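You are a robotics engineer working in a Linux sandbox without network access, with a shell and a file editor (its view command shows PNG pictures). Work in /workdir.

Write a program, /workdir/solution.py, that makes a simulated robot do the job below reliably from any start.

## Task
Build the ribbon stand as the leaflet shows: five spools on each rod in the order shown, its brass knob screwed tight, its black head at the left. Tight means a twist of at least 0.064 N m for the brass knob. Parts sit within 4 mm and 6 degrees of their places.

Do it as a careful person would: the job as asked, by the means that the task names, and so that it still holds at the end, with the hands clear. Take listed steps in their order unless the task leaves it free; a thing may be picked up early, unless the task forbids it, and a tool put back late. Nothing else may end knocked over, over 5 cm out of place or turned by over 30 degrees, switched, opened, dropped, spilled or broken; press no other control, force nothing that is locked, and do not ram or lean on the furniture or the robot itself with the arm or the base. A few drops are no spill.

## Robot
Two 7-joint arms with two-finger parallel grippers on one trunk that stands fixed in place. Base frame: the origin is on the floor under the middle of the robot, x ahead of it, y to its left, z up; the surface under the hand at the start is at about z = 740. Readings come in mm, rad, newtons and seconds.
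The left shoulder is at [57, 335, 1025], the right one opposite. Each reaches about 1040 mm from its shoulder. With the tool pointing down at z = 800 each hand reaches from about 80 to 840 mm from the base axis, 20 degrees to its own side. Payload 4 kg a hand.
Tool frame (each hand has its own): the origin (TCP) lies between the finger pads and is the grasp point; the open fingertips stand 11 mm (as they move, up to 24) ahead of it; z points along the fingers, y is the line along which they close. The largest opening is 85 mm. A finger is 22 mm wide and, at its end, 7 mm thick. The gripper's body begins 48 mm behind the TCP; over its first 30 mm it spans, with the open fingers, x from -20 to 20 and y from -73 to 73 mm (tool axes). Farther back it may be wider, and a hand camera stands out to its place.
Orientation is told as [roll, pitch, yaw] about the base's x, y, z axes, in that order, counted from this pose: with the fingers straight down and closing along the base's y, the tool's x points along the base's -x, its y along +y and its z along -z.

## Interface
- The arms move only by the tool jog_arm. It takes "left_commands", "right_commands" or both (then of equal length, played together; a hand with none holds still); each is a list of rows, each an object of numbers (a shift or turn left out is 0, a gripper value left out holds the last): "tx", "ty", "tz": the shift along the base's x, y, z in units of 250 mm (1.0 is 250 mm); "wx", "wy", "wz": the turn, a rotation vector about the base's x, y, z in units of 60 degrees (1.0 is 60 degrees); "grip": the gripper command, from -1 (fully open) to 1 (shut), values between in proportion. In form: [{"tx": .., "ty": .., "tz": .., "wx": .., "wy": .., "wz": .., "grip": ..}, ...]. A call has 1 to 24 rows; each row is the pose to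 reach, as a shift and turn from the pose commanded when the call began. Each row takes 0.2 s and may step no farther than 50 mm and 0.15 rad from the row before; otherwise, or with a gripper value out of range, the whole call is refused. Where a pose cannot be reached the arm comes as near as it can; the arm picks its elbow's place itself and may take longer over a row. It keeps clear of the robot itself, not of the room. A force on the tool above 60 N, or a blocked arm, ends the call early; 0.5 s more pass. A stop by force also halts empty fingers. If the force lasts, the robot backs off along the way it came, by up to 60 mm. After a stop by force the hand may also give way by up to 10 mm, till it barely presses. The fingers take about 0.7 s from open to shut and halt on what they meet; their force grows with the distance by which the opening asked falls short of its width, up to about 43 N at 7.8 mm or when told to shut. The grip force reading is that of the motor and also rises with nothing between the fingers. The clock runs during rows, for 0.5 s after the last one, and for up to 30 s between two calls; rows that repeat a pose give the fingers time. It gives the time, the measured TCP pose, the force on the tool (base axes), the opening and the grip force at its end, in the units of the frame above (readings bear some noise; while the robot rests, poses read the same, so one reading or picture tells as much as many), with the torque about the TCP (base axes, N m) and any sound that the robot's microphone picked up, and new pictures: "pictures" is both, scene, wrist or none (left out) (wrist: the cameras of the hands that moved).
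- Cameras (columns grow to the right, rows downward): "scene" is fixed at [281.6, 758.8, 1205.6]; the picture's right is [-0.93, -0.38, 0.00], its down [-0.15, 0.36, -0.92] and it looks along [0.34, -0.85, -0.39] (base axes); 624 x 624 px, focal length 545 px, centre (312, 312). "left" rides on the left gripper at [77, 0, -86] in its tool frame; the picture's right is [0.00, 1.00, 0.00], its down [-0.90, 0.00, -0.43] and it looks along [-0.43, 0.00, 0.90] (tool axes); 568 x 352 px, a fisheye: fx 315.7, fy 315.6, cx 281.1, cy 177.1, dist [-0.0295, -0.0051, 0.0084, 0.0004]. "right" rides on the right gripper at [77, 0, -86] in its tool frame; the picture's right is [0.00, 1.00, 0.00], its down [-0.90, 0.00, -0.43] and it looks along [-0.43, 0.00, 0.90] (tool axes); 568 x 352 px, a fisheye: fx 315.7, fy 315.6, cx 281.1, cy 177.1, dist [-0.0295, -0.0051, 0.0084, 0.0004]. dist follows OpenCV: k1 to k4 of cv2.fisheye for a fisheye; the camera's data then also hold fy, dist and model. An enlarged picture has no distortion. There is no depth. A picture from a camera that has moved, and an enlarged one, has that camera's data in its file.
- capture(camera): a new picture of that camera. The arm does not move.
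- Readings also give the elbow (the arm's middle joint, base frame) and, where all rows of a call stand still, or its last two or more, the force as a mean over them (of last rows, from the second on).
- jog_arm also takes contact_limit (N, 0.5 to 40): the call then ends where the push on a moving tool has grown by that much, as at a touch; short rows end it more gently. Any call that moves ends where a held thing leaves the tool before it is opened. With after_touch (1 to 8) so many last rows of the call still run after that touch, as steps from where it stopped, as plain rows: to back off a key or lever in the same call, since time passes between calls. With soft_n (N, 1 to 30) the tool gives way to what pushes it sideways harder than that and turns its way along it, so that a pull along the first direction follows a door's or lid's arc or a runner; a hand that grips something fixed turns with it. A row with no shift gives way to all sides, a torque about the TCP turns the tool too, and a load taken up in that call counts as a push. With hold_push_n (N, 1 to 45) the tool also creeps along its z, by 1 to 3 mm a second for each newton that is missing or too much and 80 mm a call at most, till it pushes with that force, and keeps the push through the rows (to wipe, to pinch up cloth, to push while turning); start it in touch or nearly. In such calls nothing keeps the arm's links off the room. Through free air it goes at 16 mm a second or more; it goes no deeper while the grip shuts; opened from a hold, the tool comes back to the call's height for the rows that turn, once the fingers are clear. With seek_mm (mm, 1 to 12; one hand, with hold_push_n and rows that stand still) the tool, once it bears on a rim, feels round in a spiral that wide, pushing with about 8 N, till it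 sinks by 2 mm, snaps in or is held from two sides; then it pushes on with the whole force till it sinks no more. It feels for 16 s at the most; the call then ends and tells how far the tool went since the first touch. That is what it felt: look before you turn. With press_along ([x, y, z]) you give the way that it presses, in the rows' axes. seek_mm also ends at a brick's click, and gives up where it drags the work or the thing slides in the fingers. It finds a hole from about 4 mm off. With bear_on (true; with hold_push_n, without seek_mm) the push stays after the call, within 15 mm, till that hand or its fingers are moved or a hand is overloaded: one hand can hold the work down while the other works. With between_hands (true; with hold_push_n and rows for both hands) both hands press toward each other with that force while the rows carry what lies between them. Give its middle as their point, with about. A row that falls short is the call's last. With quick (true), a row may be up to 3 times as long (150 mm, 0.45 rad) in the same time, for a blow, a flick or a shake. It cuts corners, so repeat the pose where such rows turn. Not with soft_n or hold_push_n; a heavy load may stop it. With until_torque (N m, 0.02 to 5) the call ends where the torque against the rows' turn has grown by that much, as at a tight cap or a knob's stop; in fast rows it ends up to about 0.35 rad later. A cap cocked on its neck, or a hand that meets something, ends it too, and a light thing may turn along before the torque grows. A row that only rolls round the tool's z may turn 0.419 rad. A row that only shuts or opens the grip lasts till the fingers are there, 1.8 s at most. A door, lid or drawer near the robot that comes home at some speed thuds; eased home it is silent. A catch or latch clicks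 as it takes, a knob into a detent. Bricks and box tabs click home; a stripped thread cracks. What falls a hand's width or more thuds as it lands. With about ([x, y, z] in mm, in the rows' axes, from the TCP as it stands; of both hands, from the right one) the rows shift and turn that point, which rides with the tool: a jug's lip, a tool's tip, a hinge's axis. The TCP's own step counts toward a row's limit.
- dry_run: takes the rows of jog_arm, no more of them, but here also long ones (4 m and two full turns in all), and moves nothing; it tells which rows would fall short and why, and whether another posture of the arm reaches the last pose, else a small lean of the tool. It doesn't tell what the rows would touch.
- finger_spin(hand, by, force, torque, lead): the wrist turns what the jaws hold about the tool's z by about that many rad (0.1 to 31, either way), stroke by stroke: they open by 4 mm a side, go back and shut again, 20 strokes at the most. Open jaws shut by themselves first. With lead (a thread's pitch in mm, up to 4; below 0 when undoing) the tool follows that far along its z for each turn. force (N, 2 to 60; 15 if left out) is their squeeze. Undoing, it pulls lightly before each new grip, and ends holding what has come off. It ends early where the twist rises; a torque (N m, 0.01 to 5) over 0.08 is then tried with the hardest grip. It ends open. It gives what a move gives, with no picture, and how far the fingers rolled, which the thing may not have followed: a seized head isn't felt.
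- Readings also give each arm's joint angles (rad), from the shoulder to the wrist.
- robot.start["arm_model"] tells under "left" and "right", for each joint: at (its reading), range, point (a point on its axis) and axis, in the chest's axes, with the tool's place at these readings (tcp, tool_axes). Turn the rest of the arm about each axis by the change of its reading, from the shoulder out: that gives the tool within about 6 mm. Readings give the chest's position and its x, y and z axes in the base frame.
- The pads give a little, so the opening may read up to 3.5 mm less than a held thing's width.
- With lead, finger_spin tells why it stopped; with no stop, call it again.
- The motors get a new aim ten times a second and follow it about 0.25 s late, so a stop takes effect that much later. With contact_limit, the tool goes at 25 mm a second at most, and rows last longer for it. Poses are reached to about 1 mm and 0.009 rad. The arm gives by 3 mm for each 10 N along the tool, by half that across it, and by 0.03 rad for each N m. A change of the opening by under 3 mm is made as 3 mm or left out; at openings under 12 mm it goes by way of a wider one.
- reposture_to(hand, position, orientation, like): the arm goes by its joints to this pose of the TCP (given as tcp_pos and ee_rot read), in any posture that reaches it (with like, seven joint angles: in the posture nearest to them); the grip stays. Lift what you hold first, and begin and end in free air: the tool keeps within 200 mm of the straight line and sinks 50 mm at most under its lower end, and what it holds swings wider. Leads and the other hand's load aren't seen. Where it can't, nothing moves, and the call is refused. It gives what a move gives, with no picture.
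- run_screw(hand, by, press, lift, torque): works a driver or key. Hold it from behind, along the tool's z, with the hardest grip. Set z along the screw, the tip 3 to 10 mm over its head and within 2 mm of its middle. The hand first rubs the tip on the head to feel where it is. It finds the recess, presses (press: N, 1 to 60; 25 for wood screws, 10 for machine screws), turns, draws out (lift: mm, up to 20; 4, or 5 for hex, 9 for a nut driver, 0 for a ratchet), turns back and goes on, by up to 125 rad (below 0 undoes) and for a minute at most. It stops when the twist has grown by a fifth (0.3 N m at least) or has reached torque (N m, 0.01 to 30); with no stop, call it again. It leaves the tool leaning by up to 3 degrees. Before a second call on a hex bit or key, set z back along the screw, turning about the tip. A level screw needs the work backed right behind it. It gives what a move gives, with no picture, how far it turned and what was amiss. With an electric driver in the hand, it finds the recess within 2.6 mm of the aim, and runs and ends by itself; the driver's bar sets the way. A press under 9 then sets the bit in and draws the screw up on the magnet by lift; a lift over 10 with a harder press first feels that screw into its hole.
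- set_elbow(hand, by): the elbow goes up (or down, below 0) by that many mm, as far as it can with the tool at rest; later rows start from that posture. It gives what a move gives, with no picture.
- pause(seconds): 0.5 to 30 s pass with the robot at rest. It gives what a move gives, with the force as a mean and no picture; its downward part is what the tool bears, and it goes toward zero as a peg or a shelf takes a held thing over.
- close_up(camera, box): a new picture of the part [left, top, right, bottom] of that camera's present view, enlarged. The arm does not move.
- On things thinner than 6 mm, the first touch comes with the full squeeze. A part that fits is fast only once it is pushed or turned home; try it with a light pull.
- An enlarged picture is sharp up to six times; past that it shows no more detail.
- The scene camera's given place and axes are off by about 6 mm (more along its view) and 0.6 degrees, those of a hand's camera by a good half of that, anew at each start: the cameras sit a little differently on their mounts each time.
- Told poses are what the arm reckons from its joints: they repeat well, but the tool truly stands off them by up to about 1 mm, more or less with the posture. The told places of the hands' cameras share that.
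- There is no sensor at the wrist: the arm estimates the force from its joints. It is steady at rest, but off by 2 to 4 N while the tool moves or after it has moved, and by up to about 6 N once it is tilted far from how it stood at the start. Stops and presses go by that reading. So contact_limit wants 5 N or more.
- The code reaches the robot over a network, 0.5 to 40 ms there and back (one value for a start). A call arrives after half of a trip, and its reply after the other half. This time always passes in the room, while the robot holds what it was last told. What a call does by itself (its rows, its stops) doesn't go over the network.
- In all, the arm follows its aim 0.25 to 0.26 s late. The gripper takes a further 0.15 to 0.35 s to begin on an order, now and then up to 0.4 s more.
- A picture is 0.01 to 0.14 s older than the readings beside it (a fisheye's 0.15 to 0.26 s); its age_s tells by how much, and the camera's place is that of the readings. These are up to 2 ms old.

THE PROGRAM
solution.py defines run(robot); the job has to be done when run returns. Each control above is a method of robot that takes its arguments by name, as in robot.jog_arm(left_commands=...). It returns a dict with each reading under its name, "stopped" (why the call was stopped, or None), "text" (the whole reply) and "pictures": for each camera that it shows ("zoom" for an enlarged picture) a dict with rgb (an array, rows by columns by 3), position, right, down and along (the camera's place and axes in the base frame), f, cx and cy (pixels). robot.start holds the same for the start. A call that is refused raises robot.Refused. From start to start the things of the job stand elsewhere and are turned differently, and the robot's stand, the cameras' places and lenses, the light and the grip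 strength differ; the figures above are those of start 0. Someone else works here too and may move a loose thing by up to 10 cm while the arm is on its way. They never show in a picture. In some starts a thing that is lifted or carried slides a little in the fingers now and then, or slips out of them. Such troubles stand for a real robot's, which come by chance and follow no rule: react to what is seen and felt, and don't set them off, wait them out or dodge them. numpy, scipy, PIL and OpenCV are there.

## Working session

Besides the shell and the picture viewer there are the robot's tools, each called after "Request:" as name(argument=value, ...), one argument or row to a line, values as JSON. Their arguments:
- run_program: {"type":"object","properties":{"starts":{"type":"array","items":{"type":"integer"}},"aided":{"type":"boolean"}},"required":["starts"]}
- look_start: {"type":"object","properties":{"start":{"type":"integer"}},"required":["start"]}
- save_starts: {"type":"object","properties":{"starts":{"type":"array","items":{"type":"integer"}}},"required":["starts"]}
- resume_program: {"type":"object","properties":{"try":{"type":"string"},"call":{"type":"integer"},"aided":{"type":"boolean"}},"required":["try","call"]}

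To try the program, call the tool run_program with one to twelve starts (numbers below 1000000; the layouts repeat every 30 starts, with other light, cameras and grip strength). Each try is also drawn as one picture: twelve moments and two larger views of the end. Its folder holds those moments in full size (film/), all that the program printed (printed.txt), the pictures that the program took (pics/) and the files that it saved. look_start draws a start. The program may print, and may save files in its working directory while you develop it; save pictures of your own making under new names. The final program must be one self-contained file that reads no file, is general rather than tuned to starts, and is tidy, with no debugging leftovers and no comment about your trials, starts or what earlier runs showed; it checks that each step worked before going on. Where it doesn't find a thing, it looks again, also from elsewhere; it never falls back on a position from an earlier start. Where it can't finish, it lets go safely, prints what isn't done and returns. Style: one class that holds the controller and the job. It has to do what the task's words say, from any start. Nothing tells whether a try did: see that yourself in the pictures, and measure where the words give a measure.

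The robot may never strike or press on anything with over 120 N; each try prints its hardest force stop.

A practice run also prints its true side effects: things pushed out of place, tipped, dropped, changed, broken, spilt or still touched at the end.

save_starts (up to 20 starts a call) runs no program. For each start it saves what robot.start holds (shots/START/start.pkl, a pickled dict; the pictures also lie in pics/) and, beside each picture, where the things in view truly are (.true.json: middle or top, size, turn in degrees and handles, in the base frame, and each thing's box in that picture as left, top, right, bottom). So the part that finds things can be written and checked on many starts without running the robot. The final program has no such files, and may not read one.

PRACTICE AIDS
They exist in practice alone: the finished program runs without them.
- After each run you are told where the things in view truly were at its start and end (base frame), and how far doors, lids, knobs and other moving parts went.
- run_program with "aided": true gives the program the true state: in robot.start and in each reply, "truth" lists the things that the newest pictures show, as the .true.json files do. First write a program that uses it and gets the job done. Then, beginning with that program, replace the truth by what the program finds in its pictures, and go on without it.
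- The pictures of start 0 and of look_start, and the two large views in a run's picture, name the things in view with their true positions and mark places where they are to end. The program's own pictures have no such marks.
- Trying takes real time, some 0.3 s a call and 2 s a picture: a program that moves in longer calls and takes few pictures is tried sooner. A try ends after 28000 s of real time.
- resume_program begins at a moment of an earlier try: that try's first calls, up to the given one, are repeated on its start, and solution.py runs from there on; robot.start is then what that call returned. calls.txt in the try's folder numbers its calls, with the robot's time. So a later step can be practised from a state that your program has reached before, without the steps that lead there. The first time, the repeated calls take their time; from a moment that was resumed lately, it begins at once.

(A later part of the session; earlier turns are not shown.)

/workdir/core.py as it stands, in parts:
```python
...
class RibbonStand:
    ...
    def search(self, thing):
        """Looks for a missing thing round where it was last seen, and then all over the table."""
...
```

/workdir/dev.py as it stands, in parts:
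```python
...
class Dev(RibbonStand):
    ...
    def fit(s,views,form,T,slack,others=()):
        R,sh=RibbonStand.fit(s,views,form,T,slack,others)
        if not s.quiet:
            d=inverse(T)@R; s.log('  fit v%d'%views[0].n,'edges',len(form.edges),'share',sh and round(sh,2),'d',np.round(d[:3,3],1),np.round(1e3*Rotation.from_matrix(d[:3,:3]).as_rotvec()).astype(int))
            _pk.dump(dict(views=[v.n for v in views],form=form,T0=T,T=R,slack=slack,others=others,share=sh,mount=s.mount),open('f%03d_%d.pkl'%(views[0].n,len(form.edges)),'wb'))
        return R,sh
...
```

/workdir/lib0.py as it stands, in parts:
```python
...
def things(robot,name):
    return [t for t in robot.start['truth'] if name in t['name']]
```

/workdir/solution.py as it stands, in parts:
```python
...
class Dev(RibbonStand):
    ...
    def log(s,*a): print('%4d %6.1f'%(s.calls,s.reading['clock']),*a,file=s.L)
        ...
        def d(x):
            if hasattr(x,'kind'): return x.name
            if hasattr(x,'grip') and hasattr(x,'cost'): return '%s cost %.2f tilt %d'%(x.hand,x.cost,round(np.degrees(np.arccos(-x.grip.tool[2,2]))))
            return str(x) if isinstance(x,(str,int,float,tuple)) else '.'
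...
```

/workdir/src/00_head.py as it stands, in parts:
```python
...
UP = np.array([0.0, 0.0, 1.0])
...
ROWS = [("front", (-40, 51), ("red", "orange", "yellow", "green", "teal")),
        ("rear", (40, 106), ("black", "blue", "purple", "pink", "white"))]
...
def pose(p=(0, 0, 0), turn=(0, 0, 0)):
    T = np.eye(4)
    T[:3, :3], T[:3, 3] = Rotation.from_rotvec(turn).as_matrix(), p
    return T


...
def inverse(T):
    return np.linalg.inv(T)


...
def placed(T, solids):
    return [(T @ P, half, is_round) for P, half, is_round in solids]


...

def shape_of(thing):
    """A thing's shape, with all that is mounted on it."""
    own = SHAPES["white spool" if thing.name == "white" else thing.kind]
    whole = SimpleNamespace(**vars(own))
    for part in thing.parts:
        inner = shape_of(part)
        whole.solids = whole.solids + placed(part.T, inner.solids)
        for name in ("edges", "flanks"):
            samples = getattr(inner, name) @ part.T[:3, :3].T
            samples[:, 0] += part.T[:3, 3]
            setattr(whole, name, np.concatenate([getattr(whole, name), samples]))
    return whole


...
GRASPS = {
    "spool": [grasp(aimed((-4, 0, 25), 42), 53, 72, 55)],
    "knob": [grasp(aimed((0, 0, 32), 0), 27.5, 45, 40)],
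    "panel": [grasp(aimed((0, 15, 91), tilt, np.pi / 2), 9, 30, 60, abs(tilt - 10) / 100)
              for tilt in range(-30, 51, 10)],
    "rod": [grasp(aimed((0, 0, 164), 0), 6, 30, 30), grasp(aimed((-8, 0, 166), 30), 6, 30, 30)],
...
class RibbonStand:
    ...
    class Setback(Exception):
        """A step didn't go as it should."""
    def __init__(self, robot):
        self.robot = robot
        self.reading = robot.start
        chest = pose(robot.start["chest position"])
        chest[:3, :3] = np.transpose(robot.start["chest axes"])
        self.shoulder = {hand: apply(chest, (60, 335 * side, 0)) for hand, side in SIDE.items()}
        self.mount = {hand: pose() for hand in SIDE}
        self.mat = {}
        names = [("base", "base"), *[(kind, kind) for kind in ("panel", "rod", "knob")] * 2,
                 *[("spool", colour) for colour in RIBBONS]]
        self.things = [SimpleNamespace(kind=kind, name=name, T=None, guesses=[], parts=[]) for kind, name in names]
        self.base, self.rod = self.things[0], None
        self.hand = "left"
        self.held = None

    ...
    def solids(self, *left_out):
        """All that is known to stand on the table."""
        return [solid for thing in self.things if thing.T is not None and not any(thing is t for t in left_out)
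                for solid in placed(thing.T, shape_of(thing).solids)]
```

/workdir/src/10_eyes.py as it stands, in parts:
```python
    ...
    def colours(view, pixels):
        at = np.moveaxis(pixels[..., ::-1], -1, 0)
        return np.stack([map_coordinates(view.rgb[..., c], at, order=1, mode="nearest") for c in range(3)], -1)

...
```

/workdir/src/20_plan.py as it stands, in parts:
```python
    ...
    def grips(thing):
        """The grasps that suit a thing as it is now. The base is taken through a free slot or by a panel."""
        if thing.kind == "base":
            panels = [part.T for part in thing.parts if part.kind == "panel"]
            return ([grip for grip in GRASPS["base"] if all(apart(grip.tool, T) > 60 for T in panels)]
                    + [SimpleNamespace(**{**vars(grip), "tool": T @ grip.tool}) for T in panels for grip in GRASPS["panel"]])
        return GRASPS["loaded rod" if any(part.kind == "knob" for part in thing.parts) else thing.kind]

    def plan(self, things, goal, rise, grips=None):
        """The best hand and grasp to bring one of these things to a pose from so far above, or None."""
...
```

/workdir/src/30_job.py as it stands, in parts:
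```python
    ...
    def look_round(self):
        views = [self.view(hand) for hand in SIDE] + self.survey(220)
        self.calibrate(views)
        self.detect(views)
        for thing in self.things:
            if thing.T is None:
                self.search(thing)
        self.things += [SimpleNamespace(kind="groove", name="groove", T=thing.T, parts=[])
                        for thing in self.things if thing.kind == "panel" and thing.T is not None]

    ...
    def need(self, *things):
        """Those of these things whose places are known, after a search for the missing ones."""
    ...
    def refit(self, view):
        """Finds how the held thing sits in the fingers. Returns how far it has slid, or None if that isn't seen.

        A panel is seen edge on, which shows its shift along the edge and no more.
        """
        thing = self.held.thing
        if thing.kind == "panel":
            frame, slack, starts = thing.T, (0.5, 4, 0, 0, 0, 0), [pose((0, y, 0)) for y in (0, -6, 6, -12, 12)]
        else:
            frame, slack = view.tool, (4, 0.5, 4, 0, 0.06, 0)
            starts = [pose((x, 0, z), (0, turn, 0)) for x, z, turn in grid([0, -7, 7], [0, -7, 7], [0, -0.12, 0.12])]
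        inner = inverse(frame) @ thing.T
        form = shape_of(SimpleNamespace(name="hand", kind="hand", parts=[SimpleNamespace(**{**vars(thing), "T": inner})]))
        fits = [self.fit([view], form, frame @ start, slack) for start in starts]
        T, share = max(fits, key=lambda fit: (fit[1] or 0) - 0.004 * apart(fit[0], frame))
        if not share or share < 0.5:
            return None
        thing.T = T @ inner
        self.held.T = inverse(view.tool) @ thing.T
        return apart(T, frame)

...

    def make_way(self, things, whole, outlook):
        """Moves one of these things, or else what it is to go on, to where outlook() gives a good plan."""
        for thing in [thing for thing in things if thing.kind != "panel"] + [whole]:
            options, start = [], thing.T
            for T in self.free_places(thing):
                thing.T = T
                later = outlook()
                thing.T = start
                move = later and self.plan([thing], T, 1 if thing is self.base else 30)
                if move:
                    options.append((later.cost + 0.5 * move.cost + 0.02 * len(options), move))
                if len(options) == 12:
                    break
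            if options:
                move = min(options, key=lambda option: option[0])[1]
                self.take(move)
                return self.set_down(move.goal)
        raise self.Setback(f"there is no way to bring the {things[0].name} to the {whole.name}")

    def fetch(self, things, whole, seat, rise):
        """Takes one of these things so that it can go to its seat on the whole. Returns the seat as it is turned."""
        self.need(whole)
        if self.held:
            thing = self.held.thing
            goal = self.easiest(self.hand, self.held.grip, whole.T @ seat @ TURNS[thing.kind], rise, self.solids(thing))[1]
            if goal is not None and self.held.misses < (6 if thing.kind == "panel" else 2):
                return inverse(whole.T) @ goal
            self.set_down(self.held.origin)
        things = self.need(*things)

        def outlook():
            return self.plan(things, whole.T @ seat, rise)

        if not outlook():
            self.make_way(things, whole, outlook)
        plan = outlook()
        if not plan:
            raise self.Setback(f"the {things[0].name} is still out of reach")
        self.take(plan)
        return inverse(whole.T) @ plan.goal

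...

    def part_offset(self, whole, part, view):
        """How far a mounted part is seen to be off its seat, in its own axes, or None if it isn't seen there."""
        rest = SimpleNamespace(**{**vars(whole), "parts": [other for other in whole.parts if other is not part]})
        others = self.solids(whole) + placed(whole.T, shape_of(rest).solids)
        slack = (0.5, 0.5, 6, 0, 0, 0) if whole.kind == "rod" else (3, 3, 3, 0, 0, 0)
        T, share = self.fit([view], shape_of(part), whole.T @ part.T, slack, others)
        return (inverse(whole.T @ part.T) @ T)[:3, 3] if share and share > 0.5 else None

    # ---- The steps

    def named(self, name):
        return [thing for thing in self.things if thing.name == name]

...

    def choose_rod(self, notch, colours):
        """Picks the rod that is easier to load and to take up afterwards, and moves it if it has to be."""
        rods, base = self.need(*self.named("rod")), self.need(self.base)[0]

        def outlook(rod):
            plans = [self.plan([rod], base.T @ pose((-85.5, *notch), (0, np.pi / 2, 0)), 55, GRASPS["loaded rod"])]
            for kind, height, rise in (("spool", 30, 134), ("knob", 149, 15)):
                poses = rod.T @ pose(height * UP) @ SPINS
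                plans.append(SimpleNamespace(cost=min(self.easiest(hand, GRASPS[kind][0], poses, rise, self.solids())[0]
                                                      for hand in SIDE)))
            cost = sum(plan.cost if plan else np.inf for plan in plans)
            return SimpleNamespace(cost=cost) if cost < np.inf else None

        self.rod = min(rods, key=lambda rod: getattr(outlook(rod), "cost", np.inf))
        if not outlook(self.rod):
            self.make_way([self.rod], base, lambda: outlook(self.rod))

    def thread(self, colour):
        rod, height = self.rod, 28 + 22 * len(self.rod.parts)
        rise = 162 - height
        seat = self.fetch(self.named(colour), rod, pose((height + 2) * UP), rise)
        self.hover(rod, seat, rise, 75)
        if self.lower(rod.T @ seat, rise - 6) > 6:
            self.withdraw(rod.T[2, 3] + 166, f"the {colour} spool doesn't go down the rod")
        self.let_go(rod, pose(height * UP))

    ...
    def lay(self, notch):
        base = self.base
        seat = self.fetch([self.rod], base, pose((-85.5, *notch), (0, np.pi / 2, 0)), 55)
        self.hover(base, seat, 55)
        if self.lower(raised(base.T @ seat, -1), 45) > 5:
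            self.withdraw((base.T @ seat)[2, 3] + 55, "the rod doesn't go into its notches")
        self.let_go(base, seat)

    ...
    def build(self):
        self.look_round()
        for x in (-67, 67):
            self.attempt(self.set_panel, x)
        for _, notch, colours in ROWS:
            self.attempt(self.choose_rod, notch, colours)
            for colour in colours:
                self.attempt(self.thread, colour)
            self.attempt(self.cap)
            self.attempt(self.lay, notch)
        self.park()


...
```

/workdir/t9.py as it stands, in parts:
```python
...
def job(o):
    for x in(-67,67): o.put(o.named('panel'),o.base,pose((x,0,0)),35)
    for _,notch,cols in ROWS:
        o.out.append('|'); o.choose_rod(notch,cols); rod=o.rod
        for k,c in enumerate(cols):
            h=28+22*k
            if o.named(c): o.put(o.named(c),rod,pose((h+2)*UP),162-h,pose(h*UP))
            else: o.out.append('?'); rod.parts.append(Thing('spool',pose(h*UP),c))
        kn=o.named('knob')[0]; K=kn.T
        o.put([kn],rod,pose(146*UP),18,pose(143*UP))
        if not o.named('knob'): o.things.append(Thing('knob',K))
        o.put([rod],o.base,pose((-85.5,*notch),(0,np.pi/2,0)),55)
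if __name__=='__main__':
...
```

```bash
cd /workdir && python3 - <<'E'
p='/workdir/src/30_job.py'; s=open(p).read()
a=s.index('    def choose_rod('); b=s.index('    def thread(')
s=s[:a]+'''    def choose_rod(self, notch, colours):
        """Picks the rod that is easier to load and to take up afterwards, and moves it if it has to be."""
        rods, knobs, first = (self.need(*self.named(name)) for name in ("rod", "knob", colours[0]))
        self.need(self.base)

        def outlook(rod):
            plans = [self.plan(first, rod.T @ pose(30 * UP), 132)]
            rod.parts = [part("spool", colour, pose((28 + 22 * k) * UP)) for k, colour in enumerate(colours)]
            plans += [self.plan(knobs, rod.T @ pose(146 * UP), 18),
                      self.plan([rod], self.base.T @ notch, 55, GRASPS["loaded rod"])]
            rod.parts = []
            return SimpleNamespace(cost=sum(plan.cost for plan in plans)) if all(plans) else None

        self.rod = min(rods, key=lambda rod: getattr(outlook(rod), "cost", np.inf))
        if not outlook(self.rod):
            self.make_way([self.rod], lambda: outlook(self.rod))

'''+s[b:]
s=s.replace('''    def make_way(self, things, whole, outlook):
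        """Moves one of these things, or else what it is to go on, to where outlook() gives a good plan."""
        for thing in [thing for thing in things if thing.kind != "panel"] + [whole]:
''','''    def make_way(self, things, outlook):
        """Moves the first of these things for which that helps to a place where outlook() gives a good plan."""
        for thing in [thing for thing in things if thing.kind != "panel"]:
''')
s=s.replace('''        raise self.Setback(f"there is no way to bring the {things[0].name} to the {whole.name}")
''','')
s=s.replace("self.make_way(things, whole, outlook)","self.make_way([*things, whole], outlook)")
s=s.replace('f"the {things[0].name} is still out of reach"','f"there is no way to bring the {things[0].name} to the {whole.name}"')
s=s.replace("base, pose((-85.5, *notch), (0, np.pi / 2, 0)), 55)","base, notch, 55)")
s=s.replace('''shape_of(SimpleNamespace(name="hand", kind="hand", parts=[SimpleNamespace(**{**vars(thing), "T": inner})]))''','''shape_of(part("hand", "hand", None, part(thing.kind, thing.name, inner, *thing.parts)))''')
s=s.replace('''SimpleNamespace(kind="groove", name="groove", T=thing.T, parts=[])
                        for thing in self.things if thing.kind == "panel" and thing.T is not None]''','''part("groove", "groove", thing.T) for thing in self.named("panel") if thing.T is not None]''')
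a=s.index('    def part_offset('); b=s.index('    # ---- The steps')
s=s[:a]+'''    def part_offset(self, whole, thing, view):
        """How far a mounted part is seen to be off its seat, in its own axes, or None if it isn't seen there."""
        rest = part(whole.kind, whole.name, whole.T, *[other for other in whole.parts if other is not thing])
        others = self.solids(whole) + placed(whole.T, shape_of(rest).solids)
        slack = (0.5, 0.5, 6, 0, 0, 0) if whole.kind == "rod" else (3, 3, 3, 0, 0, 0)
        T, share = self.fit([view], shape_of(thing), whole.T @ thing.T, slack, others)
        return (inverse(whole.T @ thing.T) @ T)[:3, 3] if share and share > 0.5 else None

'''+s[b:]
s=s.replace('''        for _, notch, colours in ROWS:
''','''        for _, (y, z), colours in ROWS:
            notch = pose((-85.5, y, z), (0, np.pi / 2, 0))
''')
open(p,'w').write(s)
p='/workdir/src/00_head.py'; s=open(p).read()
s=s.replace('''def shape_of(thing):''','''def part(kind, name, T, *parts):
    """A thing of the job: its pose (None while it is missing), where it may be then, and what is mounted on it."""
    return SimpleNamespace(kind=kind, name=name, T=T, guesses=[], parts=list(parts))


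def shape_of(thing):''')
s=s.replace('''    for part in thing.parts:
        inner = shape_of(part)
        whole.solids = whole.solids + placed(part.T, inner.solids)
        for name in ("edges", "flanks"):
            samples = getattr(inner, name) @ part.T[:3, :3].T
            samples[:, 0] += part.T[:3, 3]''','''    for mounted in thing.parts:
        inner = shape_of(mounted)
        whole.solids = whole.solids + placed(mounted.T, inner.solids)
        for name in ("edges", "flanks"):
            samples = getattr(inner, name) @ mounted.T[:3, :3].T
            samples[:, 0] += mounted.T[:3, 3]''')
s=s.replace("[SimpleNamespace(kind=kind, name=name, T=None, guesses=[], parts=[]) for kind, name in names]","[part(kind, name, None) for kind, name in names]")
open(p,'w').write(s)
p='/workdir/src/20_plan.py'; s=open(p).read()
s=s.replace('[part.T for part in thing.parts if part.kind == "panel"]','[mounted.T for mounted in thing.parts if mounted.kind == "panel"]').replace('any(part.kind == "knob" for part in thing.parts)','any(mounted.kind == "knob" for mounted in thing.parts)')
open(p,'w').write(s)
p='/workdir/t9.py'; s=open(p).read()
s=s.replace("o.out.append('|'); o.choose_rod(notch,cols)","notch=pose((-85.5,*notch),(0,np.pi/2,0)); o.out.append('|'); o.choose_rod(notch,cols)").replace("o.base,pose((-85.5,*notch),(0,np.pi/2,0)),55","o.base,notch,55")
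open(p,'w').write(s)
E
python3 t9.py 6 9 12 && python3 build.py dev.py
```

```text
 6 l1.7 l0.4 | r r l l l l r1.3 | [rod r 58 0] r r l l r l r1.1  t7
 9 r1.1 r0.6 | r r l l l l l1.7 | [rod r 163 0] r r l l r l r0.4  t7
12 l0.8 l0.1 | r r r r r l l1.2 | l l l r r l l1.1  t3
```

Request:
run_program(
  starts=[1,12,10,7],
  aided=true,
)

```text
start 1: the program ran to its end; ended at 195 s after 62 calls; force stops 0; side effects: none; picture: runs/020_start1/film.png
truly, at the start (base frame, mm): stand base middle [597.0, -13.0, 749.0], turned 89.0 degrees; side panel middle [759.0, 90.0, 815.0], turned -85.0 degrees; side panel middle [764.0, 30.0, 815.0], turned -85.0 degrees; spool rod middle [464.0, 165.0, 816.0], turned -88.0 degrees; red ribbon spool middle [782.0, -305.0, 751.0], turned 141.0 degrees; orange ribbon spool middle [738.0, -169.0, 751.0], turned 129.0 degrees; yellow ribbon spool middle [554.0, -243.0, 751.0], turned -179.0 degrees; green ribbon spool middle [751.0, -55.0, 751.0], turned 160.0 degrees; teal ribbon spool middle [536.0, -389.0, 751.0], turned 78.0 degrees; spool rod middle [646.0, 217.0, 816.0], turned -30.0 degrees; black ribbon spool middle [667.0, -304.0, 751.0], turned -62.0 degrees; blue ribbon spool middle [464.0, -68.0, 751.0], turned 163.0 degrees; purple ribbon spool middle [764.0, 260.0, 751.0], turned 5.0 degrees; pink ribbon spool middle [597.0, -476.0, 751.0], turned -167.0 degrees; white ribbon spool middle [734.0, -441.0, 751.0], turned -31.0 degrees; brass knob middle [565.0, 183.0, 754.0], turned 122.0 degrees
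truly, at the end (base frame, mm): stand base middle [597.0, -13.0, 749.0], turned 89.0 degrees; side panel middle [759.0, 90.0, 815.0], turned -85.0 degrees; side panel middle [764.0, 30.0, 815.0], turned -85.0 degrees; spool rod middle [464.0, 165.0, 816.0], turned -88.0 degrees; red ribbon spool middle [782.0, -305.0, 751.0], turned 141.0 degrees; orange ribbon spool middle [738.0, -169.0, 751.0], turned 129.0 degrees; yellow ribbon spool middle [554.0, -243.0, 751.0], turned -179.0 degrees; green ribbon spool middle [751.0, -55.0, 751.0], turned 160.0 degrees; teal ribbon spool middle [536.0, -389.0, 751.0], turned 78.0 degrees; spool rod middle [646.0, 217.0, 816.0], turned -30.0 degrees; black ribbon spool middle [667.0, -304.0, 751.0], turned -62.0 degrees; blue ribbon spool middle [464.0, -68.0, 751.0], turned 163.0 degrees; purple ribbon spool middle [764.0, 260.0, 751.0], turned 5.0 degrees; pink ribbon spool middle [597.0, -476.0, 751.0], turned -167.0 degrees; white ribbon spool middle [734.0, -441.0, 751.0], turned -31.0 degrees; brass knob middle [565.0, 183.0, 754.0], turned 122.0 degrees
9 the fingers met something on their way to the base
17 the fingers met something on their way to the base
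24 the fingers met something on their way to the base
32 the fingers met something on their way to the base
39 the fingers met something on their way to the base
EXC Setback('the fingers met something on their way to the base')
calls 62 clock 195.4

start 12: the program ran to its end; ended at 417 s after 172 calls; force stops 0; side effects: none; picture: runs/020_start12/film.png
truly, at the start (base frame, mm): stand base middle [570.0, 7.0, 749.0], turned -157.0 degrees; side panel middle [633.0, 243.0, 815.0], turned -81.0 degrees; side panel middle [642.0, 183.0, 815.0], turned -81.0 degrees; spool rod middle [428.0, 185.0, 816.0], turned 99.0 degrees; red ribbon spool middle [620.0, -270.0, 751.0], turned -90.0 degrees; orange ribbon spool middle [697.0, -196.0, 751.0], turned 103.0 degrees; yellow ribbon spool middle [405.0, -270.0, 751.0], turned 63.0 degrees; green ribbon spool middle [594.0, -173.0, 751.0], turned 50.0 degrees; teal ribbon spool middle [415.0, -408.0, 751.0], turned 121.0 degrees; spool rod middle [412.0, 248.0, 816.0], turned -163.0 degrees; black ribbon spool middle [495.0, -283.0, 751.0], turned 136.0 degrees; blue ribbon spool middle [400.0, -112.0, 751.0], turned -87.0 degrees; purple ribbon spool middle [661.0, 363.0, 751.0], turned -175.0 degrees; pink ribbon spool middle [549.0, -456.0, 751.0], turned -179.0 degrees; white ribbon spool middle [745.0, -308.0, 751.0], turned 84.0 degrees; brass knob middle [480.0, 304.0, 754.0], turned 7.0 degrees
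truly, at the end (base frame, mm): stand base middle [572.0, 6.0, 749.0], turned -157.0 degrees; side panel middle [510.0, -19.0, 810.0], turned -158.0 degrees; side panel middle [633.0, 32.0, 810.0], turned -158.0 degrees; spool rod middle [427.0, 184.0, 816.0], turned 92.0 degrees; red ribbon spool middle [427.0, 184.0, 779.0], turned -52.0 degrees; orange ribbon spool middle [427.0, 183.0, 801.0], turned -154.0 degrees; yellow ribbon spool middle [427.0, 183.0, 823.0], turned -143.0 degrees; green ribbon spool middle [427.0, 183.0, 845.0], turned 72.0 degrees; teal ribbon spool middle [427.0, 183.0, 867.0], turned 143.0 degrees; spool rod middle [412.0, 248.0, 816.0], turned -163.0 degrees; black ribbon spool middle [495.0, -283.0, 751.0], turned 136.0 degrees; blue ribbon spool middle [400.0, -112.0, 751.0], turned -87.0 degrees; purple ribbon spool middle [661.0, 363.0, 751.0], turned -175.0 degrees; pink ribbon spool middle [549.0, -456.0, 751.0], turned -179.0 degrees; white ribbon spool middle [745.0, -308.0, 751.0], turned 84.0 degrees; brass knob middle [480.0, 304.0, 754.0], turned 7.0 degrees
23 the panel's tabs don't go into their slots
36 the panel's tabs don't go into their slots
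142 the rod isn't where it was
158 the rod is nowhere to be seen
EXC ValueError('matmul: Input operand 1 does not have enough dimensions (has 0, gufunc core with signature (n?,k),(k,m?)->(n?,m?) requires 1)')
calls 172 clock 416.6

start 10: the program ran to its end; ended at 634 s after 256 calls; force stops 0; side effects: none; picture: runs/020_start10/film.png
truly, at the start (base frame, mm): stand base middle [496.0, -118.0, 749.0], turned -7.0 degrees; side panel middle [748.0, -28.0, 815.0], turned -101.0 degrees; side panel middle [736.0, -87.0, 815.0], turned -101.0 degrees; spool rod middle [563.0, 47.0, 816.0], turned -165.0 degrees; red ribbon spool middle [670.0, -420.0, 751.0], turned -90.0 degrees; orange ribbon spool middle [696.0, -283.0, 751.0], turned 73.0 degrees; yellow ribbon spool middle [491.0, -386.0, 751.0], turned 123.0 degrees; green ribbon spool middle [590.0, -273.0, 751.0], turned -113.0 degrees; teal ribbon spool middle [423.0, -521.0, 751.0], turned 159.0 degrees; spool rod middle [404.0, 90.0, 816.0], turned -161.0 degrees; black ribbon spool middle [576.0, -415.0, 751.0], turned -89.0 degrees; blue ribbon spool middle [431.0, -255.0, 751.0], turned 84.0 degrees; purple ribbon spool middle [696.0, 146.0, 751.0], turned 89.0 degrees; pink ribbon spool middle [536.0, -532.0, 751.0], turned -57.0 degrees; white ribbon spool middle [744.0, -494.0, 751.0], turned -91.0 degrees; brass knob middle [460.0, 298.0, 754.0], turned 111.0 degrees
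truly, at the end (base frame, mm): stand base middle [496.0, -118.0, 749.0], turned -7.0 degrees; side panel middle [563.0, -126.0, 810.0], turned -7.0 degrees; side panel middle [430.0, -109.0, 810.0], turned -7.0 degrees; spool rod middle [481.0, -156.0, 808.0], turned -98.0 degrees; red ribbon spool middle [445.0, -151.0, 807.0], turned 83.0 degrees; orange ribbon spool middle [467.0, -154.0, 807.0], turned -98.0 degrees; yellow ribbon spool middle [493.0, -158.0, 806.0], turned 83.0 degrees; green ribbon spool middle [515.0, -160.0, 806.0], turned 83.0 degrees; teal ribbon spool middle [537.0, -164.0, 806.0], turned -98.0 degrees; spool rod middle [405.0, 86.0, 816.0], turned -161.0 degrees; black ribbon spool middle [406.0, 86.0, 779.0], turned -3.0 degrees; blue ribbon spool middle [406.0, 87.0, 801.0], turned 124.0 degrees; purple ribbon spool middle [406.0, 87.0, 823.0], turned 178.0 degrees; pink ribbon spool middle [406.0, 86.0, 845.0], turned 4.0 degrees; white ribbon spool middle [406.0, 86.0, 867.0], turned 48.0 degrees; brass knob middle [405.0, 86.0, 903.0], turned -2.0 degrees
50 the yellow isn't where it was
243 the knob doesn't go onto the rod's tip
251 the rod isn't where it was
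EXC ValueError('matmul: Input operand 1 does not have enough dimensions (has 0, gufunc core with signature (n?,k),(k,m?)->(n?,m?) requires 1)')
calls 256 clock 634.0

start 7: the program ran to its end; ended at 279 s after 109 calls; force stops 0; side effects: none; picture: runs/020_start7/film.png
truly, at the start (base frame, mm): stand base middle [487.0, 22.0, 749.0], turned -93.0 degrees; side panel middle [702.0, 174.0, 815.0], turned -63.0 degrees; side panel middle [730.0, 121.0, 815.0], turned -63.0 degrees; spool rod middle [500.0, 209.0, 816.0], turned 153.0 degrees; red ribbon spool middle [730.0, -230.0, 751.0], turned 111.0 degrees; orange ribbon spool middle [710.0, -120.0, 751.0], turned 127.0 degrees; yellow ribbon spool middle [494.0, -285.0, 751.0], turned -98.0 degrees; green ribbon spool middle [571.0, -149.0, 751.0], turned 148.0 degrees; teal ribbon spool middle [403.0, -270.0, 751.0], turned 64.0 degrees; spool rod middle [433.0, 291.0, 816.0], turned 112.0 degrees; black ribbon spool middle [598.0, -303.0, 751.0], turned -67.0 degrees; blue ribbon spool middle [468.0, -136.0, 751.0], turned -16.0 degrees; purple ribbon spool middle [725.0, 325.0, 751.0], turned -148.0 degrees; pink ribbon spool middle [498.0, -370.0, 751.0], turned -146.0 degrees; white ribbon spool middle [749.0, -327.0, 751.0], turned 168.0 degrees; brass knob middle [411.0, 441.0, 754.0], turned -58.0 degrees
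truly, at the end (base frame, mm): stand base middle [487.0, 22.0, 749.0], turned -93.0 degrees; side panel middle [490.0, 89.0, 810.0], turned -93.0 degrees; side panel middle [483.0, -44.0, 810.0], turned -94.0 degrees; spool rod middle [500.0, 208.0, 816.0], turned 152.0 degrees; red ribbon spool middle [499.0, 208.0, 779.0], turned 160.0 degrees; orange ribbon spool middle [499.0, 208.0, 801.0], turned 102.0 degrees; yellow ribbon spool middle [499.0, 208.0, 823.0], turned -159.0 degrees; green ribbon spool middle [499.0, 207.0, 845.0], turned 166.0 degrees; teal ribbon spool middle [499.0, 207.0, 867.0], turned -156.0 degrees; spool rod middle [433.0, 291.0, 816.0], turned 112.0 degrees; black ribbon spool middle [598.0, -303.0, 751.0], turned -67.0 degrees; blue ribbon spool middle [468.0, -136.0, 751.0], turned -16.0 degrees; purple ribbon spool middle [725.0, 325.0, 751.0], turned -148.0 degrees; pink ribbon spool middle [498.0, -370.0, 751.0], turned -146.0 degrees; white ribbon spool middle [749.0, -327.0, 751.0], turned 168.0 degrees; brass knob middle [411.0, 441.0, 754.0], turned -58.0 degrees
37 the orange isn't where it was
85 the knob isn't where it was
101 the rod isn't where it was
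EXC ValueError('matmul: Input operand 1 does not have enough dimensions (has 0, gufunc core with signature (n?,k),(k,m?)->(n?,m?) requires 1)')
calls 109 clock 279.4
```

```bash
cd /workdir && cat > lg.py <<'E'
import sys,re
r,a,b=sys.argv[1],int(sys.argv[2]),int(sys.argv[3]); mode=sys.argv[4] if len(sys.argv)>4 else ''
for l in open(f'/workdir/runs/{r}/log.txt'):
    m=re.match(r' *(\d+) +[\d.]+ (.*)',l)
    if not m or not a<=int(m.group(1))<=b: continue
    t=m.group(2); mv=t.startswith('    ')
    if mv and 's' in mode and t.strip().count(' ')<60 and not re.search('[a-z]{5}',t): continue
    if mv and 'q' not in mode: t=re.sub(r'q \[[^]]*\] ez \d+ ','',t)
    print(m.group(1),re.sub(r' +',' ',t).replace('[ ','[')[:230])
E
python3 lg.py 020_start1 5 12; echo; python3 lg.py 020_start12 17 50
```

```text
5  l n10 err [-0.7 -0.2 -0.5] [0 -3 -2] p [479 520 1010] F [2.1, 0.6, 0.8] Tz -0.03 w 85.1 
6  r n20 err [-0.2 0.6 -0.4] [-4 -2 -4] p [570 -97 815] F [-0.1, 0.4, -2.0] Tz -0.09 w 29.5 
6  fit v8 edges 454 share 1.0 d [0.2 0.4 0.1] [0 0 1]
6  TRUTH base est-true [-0.4 0.5 0.1] yaw 89.0 89.0 tilt 0.0 0
7  r n5 err [0.3 -0.3 6. ] [2 4 2] p [570 -98 776] F [0.7, 0.2, -0.7] Tz -0.12 w 29.5 stopped in row 5 (right hand): the force on the tool changed by as much as was asked; the commanded pose now lies on the row's line, as far along 
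8  r n1 err [0. 0. 0.] [0 0 0] p [570 -98 776] F [0.8, 0.2, -0.7] Tz -0.12 w 29.5 
9  r n5 err [0.3 0.7 -0.2] [0 0 0] p [571 -97 821] F [-0.7, -0.9, -1.6] Tz -0.26 w 29.5 
9 SETBACK the fingers met something on their way to the base
9 > set_panel -67
9 > search base
9 > look_at .
10  r n12 err [-0.6 -0.3 -0.4] [3 -5 2] p [579 -23 970] F [1.0, 0.3, -1.7] Tz 0.02 w 85.1 
11  r n11 err [0.2 -0.1 0.2] [-2 3 -1] p [552 -135 970] F [1.3, 2.2, -0.3] Tz -0.18 w 85.1 
12  r n17 err [-0.1 -0.2 -0.3] [0 1 -3] p [468 10 970] F [-0.6, 0.0, -0.9] Tz 0.16 w 85.1 
12 detect [('base', [597, -13, 758], 1.0)]
12 > make_way panel,panel,base .
12 > take base right cost 0.17 tilt 0

17  l n1 err [0.1 0. 0. ] [0 0 0] p [647 246 853] F [-0.6, 0.0, 2.1] Tz 0.01 w 9.1 
18  l n3 err [-0.1 -0.6 -0.4] [0 0 0] p [646 245 893] F [-0.2, 1.7, 0.4] Tz -0.07 w 9.1 
19  l n18 err [-0. 0.1 0.3] [3 -1 -2] p [514 -33 884] F [0.3, 1.0, 0.7] Tz -0.12 w 8.8 
19  refit v12 1.6 share0 0.58 max 0.59 [1.5 0.4 0.3] [0 0 0]
19  TRUTH panel est-true [-0.1 -0.5 5. ] yaw -157.0 -157.0 tilt 0.2 2
19  fit v12 edges 766 share 0.87 d [-0.8 -0.8 -1.3] [0 0 2]
19  TRUTH base est-true [-0.3 1.2 -2.1] yaw -156.9 -157.0 tilt 0.0 0
19 > insert .
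19 > lower . 19
20  l n1 err [-0.1 0.2 -0.4] [3 -1 -2] p [514 -30 883] F [-0.1, 1.5, 1.4] Tz -0.13 w 8.8 
21  l n2 err [-0.2 0.3 -0.2] [-2 -1 4] p [514 -30 866] F [-1.2, 0.4, 1.5] Tz -0.08 w 8.8 
22  l n4 err [1. -2.7 5.8] [-4 -4 -4] p [515 -33 853] F [-0.3, 0.1, 7.9] Tz 0.01 w 8.8 
22 < lower 5.7
22 < insert 5.7
23  l n2 err [-0.6 2.9 -5.4] [1 3 2] p [514 -30 877] F [0.4, 2.3, -1.3] Tz -0.03 w 8.8 
23 SETBACK the panel's tabs don't go into their slots
23 > set_panel 67
24  l n4 err [-0.3 -0.2 -0. ] [4 2 4] p [514 -31 882] F [-1.6, 2.5, -0.8] Tz -0.01 w 8.8 
24  refit v13 2.7 share0 0.73 max 0.73 [2.7 0. 0.5] [0 0 0]
24  TRUTH panel est-true [0.7 -2.8 4.4] yaw -156.6 -157.0 tilt 0.2 0
24  fit v13 edges 766 share 0.83 d [-0.1 -0.9 -0.3] [0 0 -7]
24  TRUTH base est-true [-0.5 1. -2.4] yaw -157.3 -157.0 tilt 0.0 0
24 > square_up 67
24 > lower . 26
25  l n1 err [0.4 -0.6 -0.2] [-6 -5 -5] p [531 -20 882] F [-0.1, -0.2, 0.8] Tz -0.05 w 8.8 
26  l n1 err [-0.5 0.3 0.3] [2 6 4] p [530 -19 879] F [-0.7, 0.9, -1.0] Tz 0.02 w 8.8 
27  l n6 err [0.5 -0.3 17.3] [1 3 1] p [532 -20 870] F [0.2, 1.5, 1.4] Tz -0.06 w 8.8 stopped in row 5 (left hand): the force on the tool changed by as much as was asked; the commanded pose now lies on the row's line, as far along as
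27 < lower 17.4
28  l n1 err [0. 0. 0.] [0 0 0] p [532 -20 870] F [0.1, 1.7, 1.1] Tz -0.07 w 14.0 
29  l n1 err [0. 0. 0.] [0 0 0] p [532 -20 870] F [0.1, 1.4, 1.0] Tz -0.08 w 8.8 
30  l n2 err [-0.2 0.1 0.6] [0 1 1] p [531 -19 890] F [-0.2, 1.6, 1.1] Tz -0.08 w 8.8 
31  l n4 err [0.5 0.4 0.5] [2 -9 -5] p [514 -27 889] F [0.2, 0.2, 3.3] Tz -0.05 w 8.8 
31  refit v14 9.9 share0 0.49 max 0.52 [-9.7 0.2 -1.8] [0 0 0]
31  TRUTH panel est-true [-3.2 6.7 17.5] yaw -157.6 -158.0 tilt 0.5 0
31  fit v14 edges 766 share 0.86 d [0.3 0.1 0.4] [0 0 -2]
31  TRUTH base est-true [-0.7 0.8 -2. ] yaw -157.4 -157.0 tilt 0.0 0
31 > insert .
31 > lower . 19
32  l n1 err [0.1 -1. -0.3] [0 4 4] p [517 -38 889] F [-1.9, 2.5, 1.1] Tz -0.12 w 9.1 
33  l n2 err [-0.3 0.5 -0. ] [-8 2 2] p [516 -36 873] F [-1.3, 1.9, 2.2] Tz 0.17 w 9.1 
34  l n4 err [-0.2 -0.5 18.8] [4 0 2] p [516 -37 873] F [-0.5, 3.1, 1.8] Tz 0.11 w 9.1 stopped in row 3 (left hand): the force on the tool changed by as much as was asked; the commanded pose now lies on the row's line, as far along a
34 < lower 18.9
35  l n2 err [-3.2 3.9 -2.3] [-14 -2 -35] p [513 -33 871] F [-1.5, -4.1, 8.4] Tz -0.03 w 9.1 the left tool went since the first touch: [-3.4, 4.0, -2.4]
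35 < insert 16.3
36  l n2 err [0.8 4.9 -7.2] [13 4 2] p [514 -28 882] F [-1.0, 0.6, 0.9] Tz -0.07 w 9.1 
36 SETBACK the panel's tabs don't go into their slots
36 > set_panel 67
37  l n5 err [-0. 0.4 -0. ] [4 -5 5] p [517 -36 889] F [-0.4, 1.3, -0.5] Tz 0.02 w 8.8 
37  refit v15 None share0 0.47 max 0.49 [0. 0. -0.] [0 0 0]
37  TRUTH panel est-true [-3.5 5.5 15.5] yaw -157.1 -157.0 tilt 0.4 1
37  fit v15 edges 766 share 0.85 d [-1.3 1.5 -0. ] [0 0 -6]
37  TRUTH base est-true [-0.9 1.8 -2.1] yaw -157.7 -157.0 tilt 0.0 0
37 > square_up 67
37 > lower . 26
38  l n1 err [0. -0. -0.3] [-2 4 -1] p [537 -30 889] F [-1.0, 1.8, 0.1] Tz -0.13 w 8.8 
39  l n1 err [-0.5 -0.5 1.6] [-1 -3 -3] p [536 -30 888] F [0.1, 0.2, 3.1] Tz -0.11 w 8.8 
40  l n6 err [0.1 0.1 27.5] [1 -4 -1] p [537 -29 888] F [-1.7, 1.2, 2.3] Tz -0.03 w 8.8 stopped in row 2 (left hand): the force on the tool changed by as much as was asked; the commanded pose now lies on the row's line, as far along 
40 < lower 27.5
41  l n1 err [0.1 0.2 -0.2] [0 0 0] p [537 -29 888] F [-1.0, 1.0, 1.5] Tz -0.01 w 14.3 
42  l n1 err [-0.1 -0.1 0. ] [0 0 0] p [537 -29 888] F [-1.2, 1.0, 1.5] Tz -0.02 w 8.8 
43  l n2 err [0.6 0.9 0. ] [0 0 0] p [538 -28 907] F [1.0, 1.2, -0.6] Tz -0.08 w 8.8 
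44  l n4 err [-0.6 -0.1 0.2] [1 3 2] p [518 -37 907] F [-1.0, 0.3, 0.6] Tz -0.05 w 8.8 
44  refit v16 4.2 share0 0.77 max 0.77 [4.1 -0.7 0.7] [0 0 0]
44  TRUTH panel est-true [-1.5 1.8 -2.3] yaw -157.6 -158.0 tilt 0.2 0
44  fit v16 edges 766 share 0.83 d [0. -0.3 -0.3] [0 0 2]
44  TRUTH base est-true [-1.1 2.1 -2.3] yaw -157.6 -157.0 tilt 0.0 0
44 > insert .
44 > lower . 19
45  l n1 err [0.7 -0.4 -0. ] [-1 2 0] p [517 -34 907] F [-0.4, 1.5, -1.0] Tz -0.02 w 8.8 
46  l n2 err [-0.5 -0.7 -0.3] [1 3 -2] p [516 -34 890] F [-1.9, 1.2, 0.6] Tz -0.06 w 8.8 
47  l n4 err [-0.3 0.6 -0.1] [-5 -5 1] p [516 -33 871] F [-1.0, 1.1, 0.5] Tz 0.04 w 8.8 
47 < lower -0.3
47 < insert -0.3
48  l n1 err [0.4 0.1 0. ] [0 0 0] p [516 -32 871] F [-0.5, 1.6, 1.2] Tz -0.02 w 30.4 
49  l n5 err [0.2 -0.1 0.7] [0 0 0] p [512 -22 931] F [-1.0, 2.3, 1.1] Tz -0.09 w 30.4 
49  fit v17 edges 1078 share 0.9 d [0.3 0.6 -0.1] [0 0 2]
49  TRUTH base est-true [-1.1 1.3 -2.5] yaw -157.5 -157.0 tilt 0.0 0
49  fit v17 edges 312 share 0.89 d [-0. 0.2 0.7] [0 0 0]
49  offset panel [-0. 0.2 0.7]
49  TRUTH panel est-true [-1. 0.6 -1. ] yaw -157.5 -158.0 tilt 0.0 0
49 > choose_rod . ('red', 'orange', 'yellow', 'green', 'teal')
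49 > thread red
49 > take red right cost 1.01 tilt 42
50  l n18 err [0.3 0.6 -0.9] [0 9 6] p [480 521 1009] F [-0.2, 1.6, -0.8] Tz -0.04 w 30.4 
```

```bash
cd /workdir && for s in 12 10 7; do echo == $s; python3 lg.py 020_start$s 0 999 s | grep -A1 -e refit -e offset -e SETBACK | grep -v -e '^--' -e '>' | sed 's/yaw.*tilt/tilt/; s/TRUTH [a-z]* est-true//' | tr '\n' '~' | sed 's/~[0-9]* \+\[/ T[/g' | tr '~' '\n' | cut -c1-150 | awk 'NR>0' | head -70; done
```

```text
== 12
9  refit v9 0.7 share0 0.82 max 0.82 [0.4 0.6 0.1] [0 0 0] T[-0.7 0.3 -0.2] tilt 0.1 0
14  offset panel [-0. 0.1 -0.5] T[-1. 0.3 0.7] tilt 0.0 0
19  refit v12 1.6 share0 0.58 max 0.59 [1.5 0.4 0.3] [0 0 0] T[-0.1 -0.5 5. ] tilt 0.2 2
23 SETBACK the panel's tabs don't go into their slots
24  refit v13 2.7 share0 0.73 max 0.73 [2.7 0. 0.5] [0 0 0] T[0.7 -2.8 4.4] tilt 0.2 0
31  refit v14 9.9 share0 0.49 max 0.52 [-9.7 0.2 -1.8] [0 0 0] T[-3.2 6.7 17.5] tilt 0.5 0
36 SETBACK the panel's tabs don't go into their slots
37  refit v15 None share0 0.47 max 0.49 [0. 0. -0.] [0 0 0] T[-3.5 5.5 15.5] tilt 0.4 1
44  refit v16 4.2 share0 0.77 max 0.77 [4.1 -0.7 0.7] [0 0 0] T[-1.5 1.8 -2.3] tilt 0.2 0
49  offset panel [-0. 0.2 0.7] T[-1. 0.6 -1. ] tilt 0.0 0
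55  refit v19 1.5 share0 0.94 max 0.98 [1.3 -0.4 -0.6] [0 -3 0] T[0.3 -0.8 2.2] tilt 0.1 0
61  offset red [0.2 -0.3 1.7] T[0. -0.7 0.5] tilt 0.0 0
68  refit v22 1.2 share0 0.96 max 0.98 [0.7 -0.5 -0.8] [0 9 0] T[0.3 -1. 2. ] tilt 0.8 0
73  offset orange [0.3 -0.3 1.1] T[-0.5 -1.4 1.2] tilt 0.0 0
80  refit v25 1.3 share0 0.97 max 0.99 [1.2 -0.5 0.1] [0 9 0] T[-0.1 -0.3 2.2] tilt 0.5 0
85  offset yellow [0.2 -0.2 0.9] T[-0.4 -0.5 1.9] tilt 0.0 0
90  refit v28 1.6 share0 0.93 max 0.93 [1.4 0.1 -0.8] [0 22 0] T[-0.3 -0. 2.1] tilt 1.2 0
95  offset green [0. -0.1 0.2] T[-0. -0. 2.4] tilt 0.0 0
100  refit v31 0.6 share0 0.97 max 0.99 [0.3 -0.3 -0.4] [0 10 0] T[-0.1 -0.6 1.6] tilt 0.9 0
105  offset teal [0. -0.1 0.1] T[0. -0.6 2.5] tilt 0.0 0
111  refit v34 2.4 share0 0.86 max 0.87 [1.8 0. -1.6] [0 -32 0] T[-81.6 -96.1 168.2] tilt 1.7 0
118  offset knob [0. 0.3 0.3] T[-52.9 -120.5 151. ] tilt 0.0 0
142 SETBACK the rod isn't where it was
158 SETBACK the rod is nowhere to be seen
== 10
10  refit v9 0.5 share0 0.95 max 0.95 [-0.5 -0. -0.3] [0 0 0] T[0. -0.2 0.1] tilt 0.3 0
15  offset panel [-0.1 0.1 -1.5] T[0.3 -0.5 1.4] tilt 0.0 0
20  refit v12 0.4 share0 1.00 max 1.00 [-0.2 -0.3 -0.2] [0 0 0] T[-0.2 -0.4 -0.1] tilt 0.4 0
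25  offset panel [0. -0.1 -0.1] T[0.5 -0.8 0.1] tilt 0.0 0
32  refit v15 1.2 share0 0.90 max 0.94 [1.1 0.2 -0.5] [0 -10 0] T[-1.2 -0.3 1.8] tilt 0.6 0
38  offset red [-0.2 0. 1. ] T[-0.4 -0.2 0.6] tilt 0.0 0
43  refit v18 0.6 share0 0.97 max 0.99 [0.2 0.4 -0.4] [0 71 0] T[0.3 0.2 2. ] tilt 4.1 0
48  offset orange [0.2 -0.1 0.6] T[0.3 -0.8 1. ] tilt 0.0 0
50 SETBACK the yellow isn't where it was
59  refit v24 0.7 share0 0.96 max 0.96 [-0.1 -0.1 -0.6] [0 11 0] T[-0.9 0.2 0.6] tilt 0.6 0
64  offset yellow [0. 0.1 -0.1] T[-1.4 0.5 0.9] tilt 0.0 0
70  refit v27 0.7 share0 0.94 max 0.96 [0.4 -0.1 -0.5] [0 12 0] T[-0.5 -0.3 2. ] tilt 0.5 0
75  offset green [-0. -0.1 0.5] T[-0.6 -0.4 1.6] tilt 0.0 0
80  refit v30 0.7 share0 0.94 max 0.99 [0.6 0.2 -0.3] [0 2 0] T[-0.2 -0.5 1.3] tilt 0.2 0
85  offset teal [0. -0.1 0.2] T[-0.5 -1. 2.1] tilt 0.0 0
91  refit v33 2.8 share0 0.77 max 0.80 [2.1 -0.2 1.8] [0 -40 0] T[78.6 -222.6 164.6] tilt 2.2 0
98  offset knob [0.1 0. 0.6] T[105.1 -253.1 150.5] tilt 0.0 0
123  offset knob [0.1 0. -1.4] T[105. -252.2 149.8] tilt 0.0 0
143  offset knob [0. -0.4 -0.3] T[104.4 -251.5 146. ] tilt 0.0 0
158  offset knob [0. 0.2 0.4] T[104.7 -251.8 144.1] tilt 0.0 0
165  refit v42 8.0 share0 0.46 max 0.52 [-4.6 -0.4 6.6] [0 40 0] T[-0.6 -0.2 -5.4] tilt 87.4 89
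170  offset rod None T[-0.2 -0.2 -0.9] tilt 90.0 90
177  refit v45 1.9 share0 0.88 max 0.98 [-0.5 0.1 -1.8] [0 71 0] T[-0.1 -0.4 1.7] tilt 4.5 1
183  offset black [0.2 -0. 0.7] T[0.4 -0.4 0.4] tilt 0.0 0
188  refit v48 0.9 share0 0.97 max 0.99 [0.6 0. -0.7] [0 -9 0] T[0.7 -1.1 1.4] tilt 0.7 1
193  offset blue [0.3 -0. 0.8] T[0.3 -1.2 1.1] tilt 0.0 0
199  refit v51 1.3 share0 0.91 max 0.97 [-0.3 0.1 -1.3] [0 82 0] T[-0.5 -0.1 2.1] tilt 4.8 0
204  offset purple [0.1 -0. 0.3] T[-0.3 -0.7 1.5] tilt 0.0 0
210  refit v54 0.6 share0 0.98 max 0.98 [0.2 0.1 -0.6] [0 20 0] T[0.2 -0.6 1.1] tilt 1.4 1
215  offset pink [0. -0.1 0.2] T[-0. -0.7 1.9] tilt 0.0 0
222  refit v57 1.0 share0 1.00 max 1.00 [0.6 0.1 -0.8] [0 3 0] T[-0.3 -0.2 0.8] tilt 0.1 0
227  offset white [-0. 0.1 -0.5] T[0.2 -0.9 1.5] tilt 0.0 0
239  refit v60 2.6 share0 0.80 max 0.81 [1.7 0. -2. ] [0 -8 0] T[0.9 0.8 2.6] tilt 0.3 0
243 SETBACK the knob doesn't go onto the rod's tip
244  refit v61 1.1 share0 0.80 max 0.85 [0.1 -0.3 1. ] [0 -34 0] T[-0.3 -1. 1. ] tilt 2.0 0
251 SETBACK the rod isn't where it was
== 7
9  refit v9 0.2 share0 0.93 max 0.93 [0.1 -0.2 0. ] [0 0 0] T[-0.4 0.6 -0.3] tilt 0.4 0
14  offset panel [-0. 0. -0.4] T[-0.4 0.1 0.6] tilt 0.0 0
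19  refit v12 0.1 share0 0.94 max 0.94 [-0.1 -0.1 -0. ] [0 0 0] T[-0.2 0.2 -0.4] tilt 0.3 0
24  offset panel [0.1 0.6 0.8] T[-0.8 0.1 -0.3] tilt 0.0 0
30  refit v15 0.7 share0 0.94 max 0.97 [-0.1 0.1 -0.6] [0 79 0] T[0. -1. 1.] tilt 4.4 0
36  offset red [-0.2 0.1 0.7] T[-0.6 -1.5 0.4] tilt 0.0 0
37 SETBACK the orange isn't where it was
45  refit v22 0.6 share0 0.95 max 0.98 [0.5 0.1 0.2] [0 10 0] T[-0.6 -0.6 1.4] tilt 0.7 0
50  offset orange [-0.2 0. 0.6] T[-0.5 -0.7 1. ] tilt 0.0 0
55  refit v25 0.9 share0 0.97 max 0.98 [0.3 0. -0.8] [0 8 0] T[0.1 -0.5 1.1] tilt 0.6 0
60  offset yellow [-0.1 0.1 0.1] T[-0.3 -1.7 1.2] tilt 0.0 0
65  refit v28 0.8 share0 0.96 max 0.98 [0.7 -0.4 -0.1] [0 16 0] T[-0.8 -0.3 0.7] tilt 0.9 0
70  offset green [-0. -0. 0.1] T[-0.3 -1.2 1.4] tilt 0.0 0
78  refit v31 0.8 share0 0.89 max 0.93 [-0. -0.6 -0.6] [0 0 0] T[-0.6 0.7 1.2] tilt 0.6 1
83  offset teal [-0.1 -0.1 0.4] T[-1.1 -0.3 1.7] tilt 0.0 0
85 SETBACK the knob isn't where it was
94  refit v37 3.0 share0 0.87 max 0.89 [2.1 0.3 -2.1] [0 -33 0] T[52.5 -214.5 167.8] tilt 2.3 0
101 SETBACK the rod isn't where it was
```

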